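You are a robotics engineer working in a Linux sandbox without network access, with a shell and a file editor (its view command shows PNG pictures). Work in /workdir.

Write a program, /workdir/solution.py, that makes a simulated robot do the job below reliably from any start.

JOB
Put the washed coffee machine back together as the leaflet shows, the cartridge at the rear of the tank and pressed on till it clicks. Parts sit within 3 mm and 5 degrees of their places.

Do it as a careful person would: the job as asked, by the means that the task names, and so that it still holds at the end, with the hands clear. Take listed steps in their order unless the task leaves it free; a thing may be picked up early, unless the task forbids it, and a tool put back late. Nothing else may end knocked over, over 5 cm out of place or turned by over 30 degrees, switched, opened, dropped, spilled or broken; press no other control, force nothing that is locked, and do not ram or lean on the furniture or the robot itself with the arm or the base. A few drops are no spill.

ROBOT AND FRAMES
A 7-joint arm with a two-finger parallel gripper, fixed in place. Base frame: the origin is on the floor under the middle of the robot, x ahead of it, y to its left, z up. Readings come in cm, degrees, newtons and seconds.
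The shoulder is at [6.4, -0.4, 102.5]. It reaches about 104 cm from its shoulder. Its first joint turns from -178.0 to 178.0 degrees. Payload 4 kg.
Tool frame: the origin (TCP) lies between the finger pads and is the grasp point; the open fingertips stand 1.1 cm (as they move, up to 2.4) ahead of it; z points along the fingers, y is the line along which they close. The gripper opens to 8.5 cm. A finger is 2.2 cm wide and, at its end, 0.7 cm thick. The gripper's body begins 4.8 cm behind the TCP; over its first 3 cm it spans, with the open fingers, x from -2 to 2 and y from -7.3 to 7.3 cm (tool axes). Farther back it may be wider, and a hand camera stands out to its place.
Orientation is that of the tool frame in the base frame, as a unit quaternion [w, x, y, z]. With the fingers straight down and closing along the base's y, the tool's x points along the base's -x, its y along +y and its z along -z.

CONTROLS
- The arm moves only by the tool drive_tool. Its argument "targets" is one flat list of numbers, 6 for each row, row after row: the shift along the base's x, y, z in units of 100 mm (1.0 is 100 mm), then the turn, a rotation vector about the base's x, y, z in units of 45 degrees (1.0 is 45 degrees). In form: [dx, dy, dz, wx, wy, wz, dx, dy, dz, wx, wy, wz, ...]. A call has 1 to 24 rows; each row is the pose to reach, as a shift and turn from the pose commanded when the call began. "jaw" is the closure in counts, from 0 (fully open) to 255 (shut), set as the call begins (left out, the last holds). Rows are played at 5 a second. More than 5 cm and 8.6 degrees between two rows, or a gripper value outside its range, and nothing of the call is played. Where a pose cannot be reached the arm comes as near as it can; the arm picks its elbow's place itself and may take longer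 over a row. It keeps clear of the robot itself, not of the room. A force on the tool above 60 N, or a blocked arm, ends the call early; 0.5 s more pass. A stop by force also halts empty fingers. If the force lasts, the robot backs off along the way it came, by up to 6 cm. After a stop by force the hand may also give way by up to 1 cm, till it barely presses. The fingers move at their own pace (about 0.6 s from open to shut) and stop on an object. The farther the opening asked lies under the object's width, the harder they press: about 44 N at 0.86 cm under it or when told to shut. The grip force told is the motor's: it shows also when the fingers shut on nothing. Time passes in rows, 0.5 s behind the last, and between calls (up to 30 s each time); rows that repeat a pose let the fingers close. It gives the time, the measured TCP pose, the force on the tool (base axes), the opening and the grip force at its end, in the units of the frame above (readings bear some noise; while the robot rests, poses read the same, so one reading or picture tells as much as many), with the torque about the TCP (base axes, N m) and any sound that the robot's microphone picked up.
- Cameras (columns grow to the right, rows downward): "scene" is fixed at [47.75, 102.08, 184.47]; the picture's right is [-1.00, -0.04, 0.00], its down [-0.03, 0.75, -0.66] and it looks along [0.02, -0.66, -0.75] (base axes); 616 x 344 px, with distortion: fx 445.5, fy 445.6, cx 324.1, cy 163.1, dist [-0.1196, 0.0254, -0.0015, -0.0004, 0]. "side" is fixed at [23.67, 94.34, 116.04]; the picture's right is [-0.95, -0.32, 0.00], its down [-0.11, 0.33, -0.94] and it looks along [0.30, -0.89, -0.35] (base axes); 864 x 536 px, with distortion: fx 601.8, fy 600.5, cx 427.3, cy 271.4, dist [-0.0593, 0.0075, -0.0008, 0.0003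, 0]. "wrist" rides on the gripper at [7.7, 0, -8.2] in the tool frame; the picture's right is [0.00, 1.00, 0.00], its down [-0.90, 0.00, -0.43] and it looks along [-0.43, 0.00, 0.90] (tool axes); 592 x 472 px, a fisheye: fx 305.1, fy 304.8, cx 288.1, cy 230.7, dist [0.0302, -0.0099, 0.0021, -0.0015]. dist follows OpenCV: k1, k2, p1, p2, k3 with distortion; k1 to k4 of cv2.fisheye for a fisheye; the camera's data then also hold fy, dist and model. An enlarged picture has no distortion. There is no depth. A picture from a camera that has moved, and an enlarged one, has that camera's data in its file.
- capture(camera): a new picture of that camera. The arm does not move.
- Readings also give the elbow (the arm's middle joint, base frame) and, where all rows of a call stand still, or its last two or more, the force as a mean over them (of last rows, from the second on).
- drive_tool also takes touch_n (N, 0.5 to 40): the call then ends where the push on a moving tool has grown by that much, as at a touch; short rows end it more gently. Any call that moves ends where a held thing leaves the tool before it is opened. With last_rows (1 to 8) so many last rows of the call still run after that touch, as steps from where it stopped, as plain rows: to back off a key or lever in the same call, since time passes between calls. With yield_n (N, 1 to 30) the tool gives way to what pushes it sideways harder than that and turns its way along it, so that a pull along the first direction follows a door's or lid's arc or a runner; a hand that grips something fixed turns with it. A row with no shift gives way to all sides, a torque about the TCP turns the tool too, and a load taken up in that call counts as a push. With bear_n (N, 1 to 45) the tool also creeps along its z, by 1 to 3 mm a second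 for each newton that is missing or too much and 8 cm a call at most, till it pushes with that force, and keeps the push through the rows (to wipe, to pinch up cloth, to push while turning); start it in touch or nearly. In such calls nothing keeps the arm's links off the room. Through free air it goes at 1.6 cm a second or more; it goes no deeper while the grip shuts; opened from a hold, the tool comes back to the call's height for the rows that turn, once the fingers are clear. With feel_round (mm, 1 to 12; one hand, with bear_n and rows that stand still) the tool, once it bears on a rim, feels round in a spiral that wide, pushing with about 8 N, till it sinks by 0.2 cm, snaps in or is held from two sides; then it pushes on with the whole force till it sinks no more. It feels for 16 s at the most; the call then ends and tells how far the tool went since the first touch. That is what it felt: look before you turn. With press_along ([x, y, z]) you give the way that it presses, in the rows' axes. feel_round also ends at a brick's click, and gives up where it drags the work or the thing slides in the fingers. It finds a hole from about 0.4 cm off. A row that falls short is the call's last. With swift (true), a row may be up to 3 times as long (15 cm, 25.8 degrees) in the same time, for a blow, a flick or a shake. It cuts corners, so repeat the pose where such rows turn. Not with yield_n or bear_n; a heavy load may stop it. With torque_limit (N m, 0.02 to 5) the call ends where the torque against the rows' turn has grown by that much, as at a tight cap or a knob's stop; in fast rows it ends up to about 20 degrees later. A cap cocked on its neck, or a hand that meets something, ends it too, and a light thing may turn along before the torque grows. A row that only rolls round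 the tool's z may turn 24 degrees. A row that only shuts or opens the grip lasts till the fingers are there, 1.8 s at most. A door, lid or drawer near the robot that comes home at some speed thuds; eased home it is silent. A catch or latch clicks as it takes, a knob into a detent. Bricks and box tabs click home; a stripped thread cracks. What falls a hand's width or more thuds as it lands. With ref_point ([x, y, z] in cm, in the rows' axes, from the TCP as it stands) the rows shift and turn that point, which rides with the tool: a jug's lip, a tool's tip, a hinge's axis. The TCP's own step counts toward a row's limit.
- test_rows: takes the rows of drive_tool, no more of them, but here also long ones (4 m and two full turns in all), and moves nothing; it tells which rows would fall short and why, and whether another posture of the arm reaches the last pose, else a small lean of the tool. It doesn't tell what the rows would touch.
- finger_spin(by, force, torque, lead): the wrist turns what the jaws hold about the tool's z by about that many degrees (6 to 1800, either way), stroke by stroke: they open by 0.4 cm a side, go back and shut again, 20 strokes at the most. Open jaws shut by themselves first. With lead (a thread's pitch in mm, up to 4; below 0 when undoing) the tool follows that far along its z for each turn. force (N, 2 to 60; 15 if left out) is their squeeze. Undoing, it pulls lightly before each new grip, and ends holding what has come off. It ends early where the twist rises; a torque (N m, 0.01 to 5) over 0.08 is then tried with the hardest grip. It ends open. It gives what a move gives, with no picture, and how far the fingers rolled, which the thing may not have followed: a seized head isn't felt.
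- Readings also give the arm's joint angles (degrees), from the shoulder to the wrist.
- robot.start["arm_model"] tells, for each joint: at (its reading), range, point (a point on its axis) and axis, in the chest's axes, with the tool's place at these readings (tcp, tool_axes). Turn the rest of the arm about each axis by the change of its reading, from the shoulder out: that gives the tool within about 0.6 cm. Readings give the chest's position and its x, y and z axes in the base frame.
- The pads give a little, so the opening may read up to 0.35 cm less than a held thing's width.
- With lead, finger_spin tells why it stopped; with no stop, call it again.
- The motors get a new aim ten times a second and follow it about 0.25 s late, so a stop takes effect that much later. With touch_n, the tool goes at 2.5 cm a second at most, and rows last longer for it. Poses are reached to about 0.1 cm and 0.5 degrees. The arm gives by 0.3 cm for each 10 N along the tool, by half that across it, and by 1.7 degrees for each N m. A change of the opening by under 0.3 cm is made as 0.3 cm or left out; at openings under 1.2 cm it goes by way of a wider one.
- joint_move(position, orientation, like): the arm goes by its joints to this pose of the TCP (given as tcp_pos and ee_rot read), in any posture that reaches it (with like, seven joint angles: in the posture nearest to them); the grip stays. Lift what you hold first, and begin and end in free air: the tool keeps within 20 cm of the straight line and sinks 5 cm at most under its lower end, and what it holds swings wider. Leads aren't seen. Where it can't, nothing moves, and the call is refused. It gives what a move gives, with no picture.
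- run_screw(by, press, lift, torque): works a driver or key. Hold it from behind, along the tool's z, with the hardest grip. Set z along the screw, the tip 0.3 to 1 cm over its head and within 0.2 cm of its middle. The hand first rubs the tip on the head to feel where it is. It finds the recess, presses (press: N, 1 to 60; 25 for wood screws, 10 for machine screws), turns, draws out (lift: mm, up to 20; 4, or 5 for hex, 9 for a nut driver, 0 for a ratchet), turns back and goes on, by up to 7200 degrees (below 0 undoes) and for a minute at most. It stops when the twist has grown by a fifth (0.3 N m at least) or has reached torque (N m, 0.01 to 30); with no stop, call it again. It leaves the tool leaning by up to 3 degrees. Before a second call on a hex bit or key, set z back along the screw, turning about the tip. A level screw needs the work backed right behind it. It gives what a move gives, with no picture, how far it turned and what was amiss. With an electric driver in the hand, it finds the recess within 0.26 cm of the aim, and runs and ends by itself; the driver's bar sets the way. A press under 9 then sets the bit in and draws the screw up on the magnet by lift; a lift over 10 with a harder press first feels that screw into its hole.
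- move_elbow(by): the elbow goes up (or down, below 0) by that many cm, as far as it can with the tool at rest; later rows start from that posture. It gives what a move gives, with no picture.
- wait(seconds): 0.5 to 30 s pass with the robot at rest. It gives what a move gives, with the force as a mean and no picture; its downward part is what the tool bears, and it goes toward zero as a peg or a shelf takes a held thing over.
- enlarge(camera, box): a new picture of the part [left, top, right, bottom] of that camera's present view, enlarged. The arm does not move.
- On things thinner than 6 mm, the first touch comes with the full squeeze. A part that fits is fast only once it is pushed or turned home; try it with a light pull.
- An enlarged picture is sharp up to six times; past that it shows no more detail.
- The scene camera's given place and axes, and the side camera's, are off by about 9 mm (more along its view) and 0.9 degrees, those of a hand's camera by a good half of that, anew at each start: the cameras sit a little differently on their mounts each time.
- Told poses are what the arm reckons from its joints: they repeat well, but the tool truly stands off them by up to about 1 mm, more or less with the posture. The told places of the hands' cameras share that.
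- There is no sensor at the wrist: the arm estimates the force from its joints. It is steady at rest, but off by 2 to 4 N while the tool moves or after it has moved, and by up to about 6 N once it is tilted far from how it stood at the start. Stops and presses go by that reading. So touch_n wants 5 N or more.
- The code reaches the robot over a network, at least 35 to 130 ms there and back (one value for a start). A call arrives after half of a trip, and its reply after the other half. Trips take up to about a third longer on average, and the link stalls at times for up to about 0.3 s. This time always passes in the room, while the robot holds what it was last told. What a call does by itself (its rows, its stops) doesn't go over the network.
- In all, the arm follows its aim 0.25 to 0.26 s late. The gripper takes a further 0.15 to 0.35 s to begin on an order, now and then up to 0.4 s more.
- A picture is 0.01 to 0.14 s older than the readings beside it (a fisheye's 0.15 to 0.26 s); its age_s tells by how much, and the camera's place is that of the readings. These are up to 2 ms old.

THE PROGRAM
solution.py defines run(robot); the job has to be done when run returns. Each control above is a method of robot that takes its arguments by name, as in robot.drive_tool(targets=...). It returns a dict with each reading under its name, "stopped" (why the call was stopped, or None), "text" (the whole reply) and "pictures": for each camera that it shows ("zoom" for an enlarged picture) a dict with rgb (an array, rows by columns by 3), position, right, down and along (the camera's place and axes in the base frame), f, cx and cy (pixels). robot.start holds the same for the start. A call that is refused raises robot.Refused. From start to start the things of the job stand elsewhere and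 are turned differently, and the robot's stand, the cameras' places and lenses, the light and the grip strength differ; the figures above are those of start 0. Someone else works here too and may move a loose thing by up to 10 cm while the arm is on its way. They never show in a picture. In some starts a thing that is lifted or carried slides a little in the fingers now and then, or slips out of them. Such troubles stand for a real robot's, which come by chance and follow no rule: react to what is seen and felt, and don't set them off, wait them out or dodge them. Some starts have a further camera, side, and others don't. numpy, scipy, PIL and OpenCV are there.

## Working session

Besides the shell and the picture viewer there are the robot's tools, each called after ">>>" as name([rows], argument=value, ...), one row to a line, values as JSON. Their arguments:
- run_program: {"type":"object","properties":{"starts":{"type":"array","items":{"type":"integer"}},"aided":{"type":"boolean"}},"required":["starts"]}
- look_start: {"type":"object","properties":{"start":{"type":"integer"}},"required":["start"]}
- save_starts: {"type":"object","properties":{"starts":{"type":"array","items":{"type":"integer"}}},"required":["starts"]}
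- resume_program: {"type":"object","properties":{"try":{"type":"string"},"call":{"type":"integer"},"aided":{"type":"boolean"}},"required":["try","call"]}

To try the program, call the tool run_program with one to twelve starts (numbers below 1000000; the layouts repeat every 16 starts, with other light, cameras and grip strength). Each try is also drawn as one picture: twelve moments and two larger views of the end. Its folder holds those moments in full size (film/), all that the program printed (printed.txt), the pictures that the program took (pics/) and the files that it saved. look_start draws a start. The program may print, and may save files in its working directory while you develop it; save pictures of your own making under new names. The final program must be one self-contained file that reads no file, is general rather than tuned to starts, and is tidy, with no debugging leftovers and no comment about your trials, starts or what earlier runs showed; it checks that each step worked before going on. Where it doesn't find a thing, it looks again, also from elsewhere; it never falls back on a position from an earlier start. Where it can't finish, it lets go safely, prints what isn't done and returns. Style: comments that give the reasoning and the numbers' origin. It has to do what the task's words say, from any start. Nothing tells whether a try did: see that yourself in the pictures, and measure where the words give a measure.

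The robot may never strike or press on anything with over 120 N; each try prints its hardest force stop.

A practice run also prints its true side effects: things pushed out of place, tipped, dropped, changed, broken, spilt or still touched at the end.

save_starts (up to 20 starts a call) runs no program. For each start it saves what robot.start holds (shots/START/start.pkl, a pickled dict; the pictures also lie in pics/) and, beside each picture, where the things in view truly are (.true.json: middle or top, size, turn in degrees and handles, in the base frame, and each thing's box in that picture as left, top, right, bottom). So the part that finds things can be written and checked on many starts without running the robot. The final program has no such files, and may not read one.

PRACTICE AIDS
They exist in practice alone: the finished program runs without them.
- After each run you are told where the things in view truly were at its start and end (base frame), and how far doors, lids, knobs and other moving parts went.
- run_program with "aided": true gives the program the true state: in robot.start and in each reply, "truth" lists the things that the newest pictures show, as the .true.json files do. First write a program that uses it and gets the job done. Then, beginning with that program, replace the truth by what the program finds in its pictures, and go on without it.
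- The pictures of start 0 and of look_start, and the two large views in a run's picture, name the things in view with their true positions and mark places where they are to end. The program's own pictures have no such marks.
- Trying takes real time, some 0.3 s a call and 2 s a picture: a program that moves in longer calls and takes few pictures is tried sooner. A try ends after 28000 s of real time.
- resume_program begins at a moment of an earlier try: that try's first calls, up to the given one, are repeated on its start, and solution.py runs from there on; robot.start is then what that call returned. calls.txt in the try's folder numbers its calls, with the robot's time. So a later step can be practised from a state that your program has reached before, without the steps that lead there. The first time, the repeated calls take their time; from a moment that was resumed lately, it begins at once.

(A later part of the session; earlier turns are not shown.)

View /workdir/tmp/a.png

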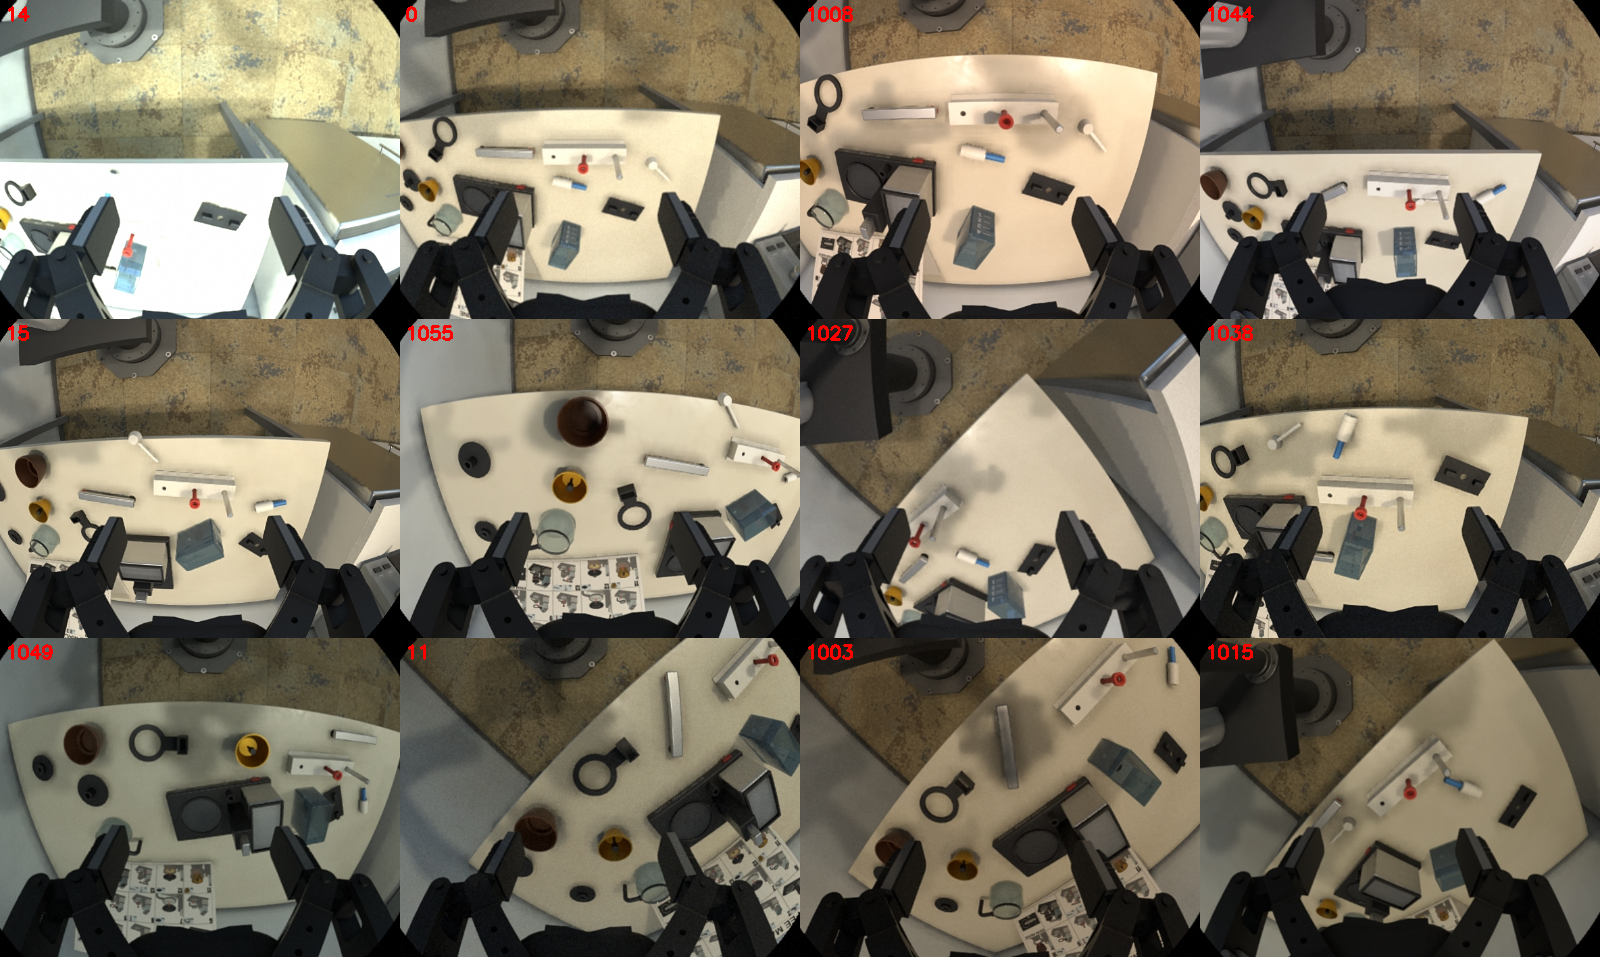

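```bash
cd /workdir && wc -l src/*.py && ls dev
```

```text
   240 src/a_geometry.py
   234 src/b_parts.py
   411 src/c_vision.py
   210 src/d_arm.py
   146 src/e_scene.py
   203 src/f_plan.py
   347 src/g_look.py
   380 src/h_job.py
  2171 total
data.py
dims.py
ends.py
errs.py
fit2.pkl
fit3.pkl
fit3.py
fitdims.py
grip_rect.py
inhand.py
leaf.py
mock.py
ov.py
overlay0.py
resume.py
room.py
show.py
spy.py
t_col.py
t_dbg.py
t_drop.py
t_far.py
t_find.py
t_fit.py
t_fk.py
t_hist.py
t_leaf.py
t_leaf2.py
t_lens.py
t_lens2.py
t_light.py
t_m.py
t_map.py
t_mount.py
t_mount2.py
t_plan.py
t_route.py
t_search.py
t_table.py
t_tank.py
t_true.py
truthpose.py
util.py
x_survey.py
```

```bash
cd /workdir && cat src/a_geometry.py src/b_parts.py
```

```text
import collections
import contextlib
import copy
import functools
import itertools

import numpy as np
import cv2
from numpy.linalg import inv
from scipy.ndimage import gaussian_filter1d
from scipy.spatial import ConvexHull
from scipy.spatial.transform import Rotation, Slerp

# ----------------------------------------------------------------------------------------
# Poses: 4 x 4 matrices, lengths in cm, angles in degrees.
# ----------------------------------------------------------------------------------------
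X, Y, Z = np.eye(3)


def unit(v):
    v = np.asarray(v, float)
    return v / np.maximum(np.linalg.norm(v, axis=-1, keepdims=True), 1e-12)


def wrap(angle):
    return (angle + 180.0) % 360.0 - 180.0


def shift(*v):
    T = np.eye(4)
    T[:3, 3] = v[0] if len(v) == 1 else v
    return T


def turn(axis, angle):
    """Rotation about a unit axis through the origin (Rodrigues' formula)."""
    x, y, z = axis
    K = np.array([[0, -z, y], [z, 0, -x], [-y, x, 0]], float)
    a = np.radians(angle)
    T = np.eye(4)
    T[:3, :3] += np.sin(a) * K + (1 - np.cos(a)) * K @ K
    return T


def twist(v):
    """The pose given by a shift (first three numbers) and a rotation vector (last three)."""
    angle = np.linalg.norm(v[3:])
    T = turn(np.asarray(v[3:]) / angle, angle) if angle > 1e-12 else np.eye(4)
    T[:3, 3] = v[:3]
    return T


def rotvec(T):
    return Rotation.from_matrix(T[:3, :3]).as_rotvec(degrees=True)


def frame(origin, x, y, z):
    T = shift(origin)
    T[:3, :3] = Rotation.from_matrix(np.column_stack([x, y, z])).as_matrix()
    return T


def apply(T, points):
    return np.asarray(points, float) @ T[:3, :3].T + T[:3, 3]


def heading(v):
    return np.degrees(np.arctan2(v[1], v[0]))


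def angle_between(a, b):
    return np.degrees(np.arccos(np.clip(np.sum(unit(a) * unit(b), -1), -1, 1)))


# ----------------------------------------------------------------------------------------
# Solids. Each has a mesh (to predict its edges in a picture) and a distance function (to
# keep the hand off it).
# ----------------------------------------------------------------------------------------
class Box:
    """A box between the given x, y and z bounds, with edges rounded by `radius`."""

    def __init__(self, x, y, z, colour=None, radius=0.0, place=np.eye(4)):
        bounds = np.array([(-b, b) if np.isscalar(b) else b for b in (x, y, z)], float)
        self.place = place @ shift(bounds.mean(1))
        self.half = np.abs(bounds[:, 1] - bounds[:, 0]) / 2
        self.colour, self.radius = colour, radius

    def mesh(self):
        signs = np.array([(i, j, k) for i in (-1, 1) for j in (-1, 1) for k in (-1, 1)])
        # Three steps to a quarter circle follow a rounded edge within 3 % of its radius.
        c, s = np.cos(np.pi / 6), 0.5
        ball = np.array([(1, 0, 0), (0, 1, 0), (0, 0, 1), (c, s, 0), (s, c, 0), (c, 0, s), (s, 0, c),
                         (0, c, s), (0, s, c), unit([1, 1, 1])] if self.radius else [(0, 0, 0)], float)
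        corners = self.half - self.radius + self.radius * ball
        points = (signs[:, None] * corners).reshape(-1, 3)
        faces = ConvexHull(points).simplices
        a, b, c = points[faces.T]
        inward = np.sum(np.cross(b - a, c - a) * a, 1) < 0
        faces[inward] = faces[inward, ::-1]
        return apply(self.place, points), faces

    def distance(self, points):
        q = np.abs(apply(inv(self.place), points)) - self.half + self.radius
        return np.linalg.norm(np.maximum(q, 0), axis=-1) + np.minimum(q.max(-1), 0) - self.radius


class Lathe:
    """A turned shape: a closed outline of (radius, height) pairs, counter-clockwise."""

    def __init__(self, outline, colour=None, place=np.eye(4)):
        self.outline, self.colour, self.place = np.array(outline, float), colour, place

    def mesh(self, n=32):
        a = np.arange(n) * 2 * np.pi / n
        r, z = self.outline.T[:, :, None]
        points = np.stack([r * np.cos(a), r * np.sin(a), z + 0 * a], -1).reshape(-1, 3)
        index = np.arange(len(points)).reshape(-1, n)
        index = np.where(r == 0, index[:, :1], index)
        p, q = index, np.roll(index, -1, 1)
        s, t = np.roll(p, -1, 0), np.roll(q, -1, 0)
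        faces = np.concatenate([np.stack([p, q, t], -1), np.stack([p, t, s], -1)]).reshape(-1, 3)
        return apply(self.place, points), faces[np.all(faces != np.roll(faces, 1, 1), 1)]

    def distance(self, points):
        local = apply(inv(self.place), points)
        r, z = np.hypot(local[..., 0], local[..., 1]), local[..., 2]
        nearest, inside = np.full(r.shape, np.inf), np.zeros(r.shape, bool)
        for (r0, z0), (r1, z1) in zip(self.outline, np.roll(self.outline, -1, 0)):
            if r0 == r1 == 0:
                continue
            dr, dz = r1 - r0, z1 - z0
            u = np.clip(((r - r0) * dr + (z - z0) * dz) / (dr * dr + dz * dz), 0, 1)
            nearest = np.minimum(nearest, np.hypot(r - r0 - u * dr, z - z0 - u * dz))
            if dz:
                inside ^= ((z0 > z) != (z1 > z)) & (r < r0 + (z - z0) * dr / dz)
        return np.where(inside, -nearest, nearest)


def rod(radius, z0, z1, colour=None, bevel=0.0, place=np.eye(4)):
    side = [(radius - bevel, z0), (radius, z0 + bevel), (radius, z1 - bevel), (radius - bevel, z1)]
    return Lathe([(0, z0)] + (side if bevel else side[1:3]) + [(0, z1)], colour, place)


def ring(inner, outer, z0, z1, colour=None, place=np.eye(4)):
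    return Lathe([(inner, z0), (outer, z0), (outer, z1), (inner, z1)], colour, place)


def along(a, b):
    """A frame at a whose z points to b, for two points with the same y."""
    d = np.subtract(b, a)
    return shift(a) @ turn(Y, np.degrees(np.arctan2(d[0], d[2])))


def walls(x, y, z, thickness, colour=None, radius=0.0, place=np.eye(4)):
    """Four walls round a rectangle of the inner half widths x and y."""
    return ([Box(x + thickness, (s * y, s * (y + thickness)), z, colour, radius, place) for s in (-1, 1)]
            + [Box((s * x, s * (x + thickness)), y + radius, z, colour, radius, place) for s in (-1, 1)])


class Model:
    """A thing made of solids. `hull`, if given, stands for it in the distance function."""

    def __init__(self, solids, hull=None):
        self.hull = hull or solids
        points, faces, colours, count = [], [], [], 0
        for solid in solids:
            p, f = solid.mesh()
            points.append(p)
            faces.append(f + count)
            colours += [solid.colour] * len(f)
            count += len(p)
        self.points, self.faces = np.concatenate(points), np.concatenate(faces)
        self.colours = np.array(colours)
        a, b, c = self.points[self.faces.T]
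        self.normals = unit(np.cross(b - a, c - a))
        self.areas = np.linalg.norm(np.cross(b - a, c - a), axis=1) / 2
        outer = self.points if hull is None else np.concatenate([solid.mesh()[0] for solid in hull])
        low, high = outer.min(0), outer.max(0)
        self.middle, self.half = (low + high) / 2, (high - low) / 2
        self.reach = np.linalg.norm(self.points - self.middle, axis=1).max()
        # Every edge of a closed mesh occurs twice, so sorting pairs up its two faces.
        pairs = np.sort(np.stack([self.faces, np.roll(self.faces, -1, 1)], -1).reshape(-1, 2), 1)
        order = np.lexsort(pairs.T)
        edges, sides = pairs[order[::2]], (order // 3).reshape(-1, 2)
        bend = np.sum(self.normals[sides[:, 0]] * self.normals[sides[:, 1]], 1)
        self.edges, self.sides = edges[bend < 0.9999], sides[bend < 0.9999]
        self.sharp = bend[bend < 0.9999] < np.cos(np.radians(40))

    def distance(self, points):
        return np.min([solid.distance(points) for solid in self.hull], 0)

    def surface(self, count):
        """Points spread evenly over the surface, and the faces they lie on."""
        face = np.searchsorted(np.cumsum(self.areas), (np.arange(count) + 0.5) / count * self.areas.sum())
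        # Multiples of two irrational numbers fill a triangle more evenly than random ones.
        u = np.arange(count)[:, None] * [0.7548777, 0.5698403] % 1
        u = np.where(u.sum(1, keepdims=True) > 1, 1 - u, u)
        a, b, c = self.points[self.faces[face].T]
        return a + u[:, :1] * (b - a) + u[:, 1:] * (c - a), face

    def facing(self, eye):
        return np.sum(self.normals * (eye - self.points[self.faces[:, 0]]), 1) > 0

    def hides(self, eye, points, slack=0.03):
        """Which points lie behind this thing by more than the slack, seen from the eye."""
        rays = points - eye
        length = np.linalg.norm(rays, axis=1)
        u = np.clip(rays @ (self.middle - eye) / length ** 2, 0, 1)
        near = np.linalg.norm(eye + u[:, None] * rays - self.middle, axis=1) < self.reach
        out = np.zeros(len(points), bool)
        if near.any():
            # Written in a triangle's three corner rays, a ray that passes through it has three
            # positive weights, and their sum is its length in units of the way to the triangle.
            corners = self.points[self.faces[self.facing(eye)]] - eye
            corners = corners[np.abs(np.linalg.det(corners)) > 1e-9]
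            inverse = np.linalg.inv(corners).transpose(2, 1, 0).astype(np.float32)
            w = [rays[near].astype(np.float32) @ m for m in inverse]
            out[near] = np.any((w[0] > 0) & (w[1] > 0) & (w[2] > 0)
                               & (w[0] + w[1] + w[2] > 1 + slack / length[near, None]), 1)
        return out

    def contour(self, eye, spacing):
        """Points on the outlines and sharp edges seen from the eye. With each come the edge's
        direction, the way across it that leads off its visible face, and that face."""
        front = self.facing(eye)[self.sides]
        drawn = np.flatnonzero((front[:, 0] != front[:, 1]) | (self.sharp & front.all(1)))
        a, b = self.points[self.edges[drawn].T]
        # Edges are measured as the eye sees them, so those seen end-on get few points.
        length = np.linalg.norm(np.cross(b - a, unit((a + b) / 2 - eye)), axis=1)
        ends = np.cumsum(length)
        s = np.arange(spacing / 2, ends[-1], spacing)
        k = np.searchsorted(ends, s)
        u = 1 - (ends[k] - s) / length[k]
        points, tangent, edge = a[k] + u[:, None] * (b - a)[k], unit(b - a)[k], drawn[k]
        face = self.sides[edge, np.where(front[edge, 0], 0, 1)]
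        out = unit(np.cross(tangent, points - eye))
        out *= np.sign(np.sum(out * (points - self.points[self.faces[face]].mean(1)), 1))[:, None]
        seen = ~self.hides(eye, points + 0.01 * out)
        return dict(points=points[seen], tangent=tangent[seen], out=out[seen], face=face[seen],
                    outline=~front[edge[seen]].all(1), edge=edge[seen], u=u[seen])
from a_geometry import *


# ----------------------------------------------------------------------------------------
# The parts. All sizes were measured by laying these shapes over close-up pictures, to about
# half a millimetre. A part's z runs up from its underside as it sits in the machine. The
# machine's x runs from its tower to its hot plate; its front, with the switch, faces -y.
# ----------------------------------------------------------------------------------------
class Site:
    """A place to grip: the point between the pads, the line along which they close and the
    width there. `cost` is what it is worse by than the part's best site."""

    def __init__(self, point, across, width, cost=0.0):
        self.point, self.across, self.width, self.cost = np.array(point, float), unit(across), width, cost


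class Part:
    """A model with what is needed to find, hold and fit it.

    downs:   roughly the directions (own axes) on which it can rest, the usual one first
    steady:  on how many of those it may be set down
    turns:   in how many turns about its z it is the same; 0 for a round part
    seat:    its place in the machine's frame
    carrier: the thing that it has to fit closely there
    depth:   how far it has to come straight down onto its seat
    rim:     how high over its seat it stops if it misses that
    fall:    how far it may slide by itself, if the hand has no room to go along
    play:    how far it can shift (cm), lean and turn (degrees) in its seat
    mark:    for a part whose ends look much alike, the colour that tells them apart
    loose:   whether it has room to be centred in its carrier after it has gone in
    """

    def __init__(self, solids, hull=None, downs=(-Z,), steady=1, turns=1, seat=(0, 0, 0), carrier='machine',
                 depth=0.0, rim=None, fall=0.0, play=(0.1, 1, 1.5), mark=None, loose=False, sites=()):
        self.model, self.turns, self.play, self.mark, self.sites = Model(solids, hull), turns, play, mark, sites
        self.seat, self.carrier, self.steady, self.loose = shift(seat), carrier, steady, loose
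        self.depth, self.rim, self.fall = depth, rim or depth, fall
        self.rests = [self.rest(unit(down)) for down in downs]

    def rest(self, down):
        """Its pose on the face of its convex hull that is nearest to `down`, centred on the origin."""
        normals = ConvexHull(self.model.points).equations[:, :3]
        down = normals[np.argmax(normals @ down)]
        axis = np.cross(down, -Z)
        pose = turn(unit(axis) if np.linalg.norm(axis) > 1e-6 else X, angle_between(down, -Z))
        points = apply(pose, self.model.points)
        middle = (points.min(0) + points.max(0)) / 2
        return shift(-middle[0], -middle[1], -points[:, 2].min()) @ pose

    def likenesses(self):
        """The turns about its z that leave it the same; every 15 degrees for a round part."""
        return np.array([turn(Z, a) for a in np.linspace(0, 360, self.turns or 24, endpoint=False)])


def radial(angle):
    return turn(Z, angle)[:3, 0]


TOWER, POST, PLATE = shift(-8.5, 0, 0), shift(-3, 0, 0), shift(5, 0, 0)
SCOOP_SOCKET = shift(-2.2, -5.2, 0)
BOWL = shift(0, 0, 7.7) @ turn(X, 90)
JUG_HANDLE = [(4.2, 0, 7.3), (6.6, 0, 7.31), (7.6, 0, 6.6), (7.69, 0, 5.5), (7.41, 0, 2.0)]
# The holes of the drying block. The tube's, once it is free, takes the scoop's handle with room to spare.
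BLOCK_HOLES = {'pipe': shift(-7, 0, 0.4), 'tube': shift(0, 0, 0.4), 'scoop': shift(0, 0, 0.4)}
BLOCK_DEPTH = 2.8
# The leaflet is an A3 sheet that leans back, printed with five by three frames.
SHEET = shift(0, -7.5, 0.45) @ turn(X, 60)

PARTS = {
    'machine': Part([
        Box(12.5, 7, (0.25, 2.65), 'dark', 0.45),
        Box(3.6, 6.2, (2.25, 11), 'steel', 0.4, TOWER),
        *walls(3.0, 5.6, (11, 11.88), 0.5, 'dark', 0.15, TOWER),
        Box((-4.9, -1.4), 2.4, (2.25, 14), 'dark', 0.2),
        Box(0.7, 1.5, (13.6, 17), 'steel', 0.2, POST),
        ring(4.75, 5.3, 2.65, 3.1, 'dark', PLATE),
        Lathe([(0.46, 2.65), (0.9, 2.65), (0.9, 5.55), (0.55, 5.55), (0.46, 5.46)], 'dark', SCOOP_SOCKET),
        Box((-10, -7.8), (-7.4, -6.9), (0.7, 1.7), 'red', 0.1)]),
    'block': Part([
        Box(9.5, 3, (0, 0.42), 'white'), Box(9.5, 2, (0.3, 3.2), 'white')], turns=2),
    'leaflet': Part(
        [Box((x - 4, x + 4), (y + 0.05, y + 8.67), (-0.1, 0), 'paper', 0, SHEET)
         for x in np.arange(-2, 3) * 8.1 for y in 0.75 + np.arange(3) * 8.72]
        + [Box(21, (0, 29.7), (-0.4, -0.05), 'paper', 0, SHEET)],
        hull=[Box(21, (-0.5, 29.7), (-1, 0.5), place=SHEET), Box(21, (0, 11), (0, 13))], downs=()),

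    'tank': Part(
        [*walls(2.65, 5.25, (0, 10), 0.25, 'teal', 0.12), Box(2.7, 5.3, (0.01, 0.35), 'teal'),
         Lathe([(0.65, 0.35), (1.05, 0.35), (1.05, 2.5), (0.8, 2.5), (0.65, 2.35)], 'dark'),
         rod(0.6, 0.35, 1.2, 'white', 0.12, shift(0, 3.2, 0))],
        downs=(-Z, X, -X, Y, -Y, Z), seat=(-8.5, 0, 11), depth=0.9, play=(0.1, 0, 1), mark='white',
        sites=[Site((0, 0, 9.2), X, 5.8)]
        + [Site((0, y, z), X, 5.8, 1.0) for y in (-3.5, 3.5) for z in (9.2, 5, 1.5)]
        + [Site((0, y, 9.2), Y, 0.25, 2.5) for y in (-5.375, 5.375)]
        + [Site((x, 0, 9.2), X, 0.25, 2.5) for x in (-2.775, 2.775)]),
    'cartridge': Part(
        [rod(1.3, 0, 5.17, 'white', 0.19), rod(0.65, 5.0, 8.7, 'blue', 0.1)],
        downs=(X, -Z), steady=2, turns=0, seat=(-8.5, 3.2, 11.35), carrier='tank', depth=9.7, play=(0.03, 5, 0),
        sites=[Site((0, 0, 8.1), Y, 1.3), Site((0, 0, 6.8), Y, 1.3, 0.5),
               Site((0, 0, 4.2), Y, 2.6), Site((0, 0, 2.8), Y, 2.6)]),
    'pipe': Part(
        [rod(0.6, 0, 11.7, 'steel', 0.15)],
        downs=(X,), turns=0, seat=(-8.5, 0, 11.35), carrier='tank', depth=9.7, rim=2.15, play=(0.05, 3, 0),
        sites=[Site((0, 0, 11), Y, 1.2), Site((0, 0, 8.5), Y, 1.2, 0.5), Site((0, 0, 6), Y, 1.2, 0.5)]),
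    'tank lid': Part(
        [Box(2.9, 5.5, (0.55, 0.83), 'dark'), Box(2.52, 5.13, (0, 0.55), 'dark'),
         ring(0.73, 1.0, 0.55, 0.831, 'dark')]
        + [Box(0.58, (s * 2.23, s * 4.58), (0.6, 2.44), 'dark', 0.16) for s in (-1, 1)],
        downs=(-Z, Z, (0.57, 0, 0.82)), turns=2, seat=(-8.5, 0, 20.45), carrier='tank', depth=2.7, rim=0.55,
        play=(0.13, 0, 1.5), loose=True,
        sites=[Site((0, 3.4, 2.0), X, 1.16), Site((0, 3.4, 2.0), Y, 2.35, 1.0),
               Site((0, 3.5, 0.69), X, 5.8, 3.0)]),
    'jug': Part(
        [Lathe([(0, 0), (4.6, 0), (4.6, 5.16), (3.7, 7.15), (0, 7.15)], 'glass'),
         ring(3.63, 3.73, 7.19, 7.96, 'dark'), Box((3.7, 4.28), 0.58, (6.84, 7.87), 'dark')]
        + [rod(0.58, 0, np.linalg.norm(np.subtract(b, a)), 'dark', 0, along(a, b))
           for a, b in zip(JUG_HANDLE, JUG_HANDLE[1:])],
        downs=(-Z, Z, (0.52, 0.85, 0), (0.52, -0.85, 0)), seat=(5, 0, 2.65), depth=1.0, rim=0.45,
        play=(0.15, 0, 5),
        sites=[Site((0, 0, 7.65), radial(a), 7.46, abs(a - 90) / 100) for a in range(30, 151, 15)]
        + [Site((6.9, 0, 6.9), Y, 1.16, 3.0), Site((7.6, 0, 4), Y, 1.16, 3.0)]),
    'jug lid': Part(
        [Lathe([(0.56, 0), (3.09, 0), (3.09, 0.75), (3.8, 0.75), (3.8, 1.1), (1.6, 1.1), (1.6, 2.2),
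                (0.72, 2.2), (0.56, 2.04)], 'dark')],
        downs=(-Z, Z, (0.45, 0, 0.89)), turns=0, seat=(5, 0, 9.9), depth=0.8, play=(0.4, 0, 0),
        sites=[Site((0, 0, 1.9), Y, 3.2), Site((0, 0, 0.92), Y, 7.6, 3.0), Site((3.0, 0, 0.55), Z, 1.1, 3.0)]),
    'tube': Part(
        [rod(0.49, 0, 7.56, 'red', 0.1),
         Lathe([(0.39, 7.56), (1.1, 7.56), (1.1, 8.5), (0.7, 8.5), (0.39, 8.23)], 'red')],
        downs=((1, 0, -0.08), Z), turns=0, seat=(5, 0, 4.55), carrier='jug lid', depth=7.6, fall=1.0,
        sites=[Site((0, 0, 8.3), Y, 2.2), Site((0, 0, 5.2), Y, 0.98, 0.5)]),
    'bracket': Part(
        [*walls(0.74, 1.55, (0, 2.78), 0.37, 'dark'), Box((1.1, 4.5), 1.57, (0, 0.79), 'dark'),
         Lathe([(3.11, 0), (4.3, 0), (4.3, 0.79), (3.23, 0.79), (3.11, 0.67)], 'dark', shift(8, 0, 0))],
        downs=(-Z, (0.18, 0, 1), (-0.3, 1, 0), (-0.3, -1, 0)), seat=(-3, 0, 14), depth=3.0,
        sites=[Site((0, 0, 2.1), Y, 3.84), Site((0, 0, 2.1), X, 2.22, 0.5), Site((2.6, 0, 0.55), Y, 3.14, 1.5)]
        + [Site((8, 0, 0.55) + 3.7 * radial(a), radial(a), 1.3, 3.0) for a in range(-135, 136, 45)]
        + [Site((8, 0, 0.4) + 3.7 * radial(a), Z, 0.79, 3.0) for a in (-90, 0, 90)]),
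    # The bracket sags by a degree on its post, so what it carries sits 0.13 cm low.
    'basket': Part(
        [Lathe([(0, 0), (2.79, 0), (3.02, 1.42), (3.73, 1.42), (4.51, 6), (4.21, 6), (3.46, 1.7),
                (2.7, 1.7), (2.7, 0.41), (0, 0.41)], 'brown')],
        downs=(-Z, Z, (1, 0, -0.17)), turns=0, seat=(5, 0, 13.27), carrier='bracket', depth=1.6,
        # Flat pads on the curved wall stand 0.15 cm wider than it is thick.
        sites=[Site((4.2, 0, 5.5), (0.986, 0, -0.168), 0.45), Site((0, 0, 0.8), Y, 5.85, 2.0)]),
    'mesh': Part(
        [Lathe([(0, 0), (2.2, 0), (3.54, 4.31), (3.7, 4.31), (3.7, 4.61), (3.45, 4.61), (2.1, 0.22),
                (0, 0.22)], 'gold'),
         rod(0.29, 0.2, 3.1, 'dark'), rod(0.7, 3.02, 4.72, 'dark', 0.1)],
        downs=(-Z, Z, (1, 0, -0.35)), turns=0, seat=(5, 0, 13.67), carrier='basket', depth=5.7, rim=1.3,
        play=(0.2, 1, 0), loose=True,
        sites=[Site((0, 0, 4.3), Y, 1.4), Site((0, 0, 4.46), Y, 7.4, 2.0),
               Site((3.35, 0, 4.2), (0.955, 0, -0.297), 0.5, 3.0)]),
    'basket lid': Part(
        [Lathe([(0.7, 0), (3.9, 0), (3.9, 0.59), (4.6, 0.59), (4.6, 0.8), (1.18, 0.88), (1.18, 3.7),
                (0.83, 3.7), (0.7, 3.57)], 'dark')],
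        downs=(-Z, (0.64, 0, 0.77), Z), turns=0, seat=(5, 0, 18.68), depth=0.7, rim=0.6, play=(0.3, 1, 0),
        sites=[Site((0, 0, 3.1), Y, 2.36), Site((3.6, 0, 0.4), Z, 0.8, 3.0)]),
    # The scoop stands on the tip of its handle with the bowl open to the front.
    'scoop': Part(
        [rod(0.4, 0, 6.56, 'white', 0.1), Lathe([(0, -0.9), (1.1, -0.9), (1.6, 0.9), (0, 0.9)], 'white', BOWL)],
        downs=(-Y, Y, (1, 0.28, -0.16), (-1, 0.28, -0.16)), steady=2, seat=(-2.2, -5.2, 2.65), depth=3.0, fall=2.0,
        play=(0.06, 3, 8),
        sites=[Site((0, 0, 8.75), Y, 1.8)]
        + [Site((0, 0, z), across, 0.8, 0.5 + (z < 3)) for z in (1.0, 2.0, 3.0, 3.8, 4.6) for across in (X, Y)]),
    'outlet arm': Part(
        [Box((-1.03, 14.56), 1.0, (1.18, 2.4), 'steel', 0.25), ring(0.65, 1.07, 0, 1.18, 'dark'),
         Lathe([(0, 0), (0.52, 0), (0.52, 0.57), (1.06, 0.57), (1.06, 1.18), (0, 1.18)], 'red', shift(13.5, 0, 0))],
        downs=(-Z, Z, Y, -Y), seat=(-8.5, 0, 21.9), carrier='pipe', depth=1.3, mark='red', loose=True,
        sites=[Site((x, 0, 2.0), Y, 2.2, abs(x - 6.75) / 6) for x in (2.5, 6.75, 11)]
        + [Site((6.75, 0, 1.79), Z, 1.22, 1.0)]),
}
# These two stand on feet and a prop that their models leave out.
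PARTS['machine'].rests = PARTS['leaflet'].rests = [np.eye(4)]

# The leaflet's steps. Its last picture shows both the scoop and the outlet arm.
ORDER = ['tank', 'cartridge', 'pipe', 'tank lid', 'jug', 'jug lid', 'tube', 'bracket', 'basket', 'mesh',
         'basket lid', 'scoop', 'outlet arm']

# The table's top is 120 x 70 cm. Its frame lies in the middle of the top, y away from the robot.
TABLE_HALF = np.array([60.0, 35.0])
TABLE_HEIGHT = 74.0
TABLE_TOP = Model([Box(*TABLE_HALF, (-0.01, 0))])


# ----------------------------------------------------------------------------------------
# The hand, in the tool's frame: the gripper's linkage, its body, the camera and the wrist.
# ----------------------------------------------------------------------------------------
FULL_OPENING = 8.5


def fingertip(opening):
    """How far the fingertips stand ahead of the TCP: they swing on links of 5.75 cm."""
    return np.sqrt(5.75 ** 2 - (opening / 2 - 0.57) ** 2) - 3.3


def hand_solids(opening):
    half, tip, share = opening / 2, fingertip(opening), opening / FULL_OPENING
    knuckle, heel = (half + 0.75, tip - 4.45), (half + 2.55, tip - 5.1)
    elbow = (5.55 + 0.9 * share, -6.4 - 2.4 * share)

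    def link(a, b, length, width, thickness):
        place = shift(0, *np.add(a, b) / 2) @ turn(X, np.degrees(np.arctan2(a[0] - b[0], b[1] - a[1])))
        return Box(width, thickness, length / 2 + thickness, place=place)

    finger = [Box(1.1, (half, half + 0.7), (tip - 3.75, tip)),
              Box(1.1, (half + 0.4, half + 1.3), (tip - 4.2, tip - 0.65)),
              link(knuckle, heel, 1.9, 1.5, 0.65), link((1.32, -7.75), knuckle, 5.75, 1.95, 0.65),
              link(heel, elbow, 4.6, 1.5, 0.8), link(elbow, (3.06, -8.35), 3.2, 1.5, 0.9)]
    other = [Box(*box.half, place=turn(Z, 180) @ box.place) for box in finger]
    return finger + other + [Box(2.0, 2.2, (-8.9, -4.9)), Box((-5.3, -3), 1.6, (-12, -8)),
                             Box((3, 9.8), 1.3, (-11.6, -8.2)), Box((3, 7.7), 4.6, (-16.2, -13.6))]


@functools.lru_cache(maxsize=None)
def finger_model(opening):
    """The fingers, which hide things from the wrist camera."""
    return Model(hand_solids(opening)[:12])


@functools.lru_cache(maxsize=None)
def hand_balls(opening):
    """Balls (x, y, z, radius) that fill the hand and the wrist, for quick tests against things."""
    half, tip = opening / 2, fingertip(opening)
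    # Balls leave corners out, so those of the fingertips are added as points.
    balls = [(x, s * y, tip, 0) for x in (-1.1, 1.1) for y in (half + 0.1, half + 0.7) for s in (-1, 1)]
    for box in hand_solids(opening):
        radius = box.half.min()
        spans = [np.linspace(-h, h, 1 + int(np.ceil(h / radius - 1e-6))) for h in box.half - radius]
        centres = apply(box.place, np.stack(np.meshgrid(*spans), -1).reshape(-1, 3))
        # The larger bodies are known less exactly than the fingers and get some room to spare.
        balls += [(*centre, radius + 0.3 * (radius > 1)) for centre in centres]
    balls += [(0, 0, -11.2, 4.3)] + [(0, 0, z, 4.8) for z in np.arange(-14.5, -33, -4)]
    return np.array(balls)
```

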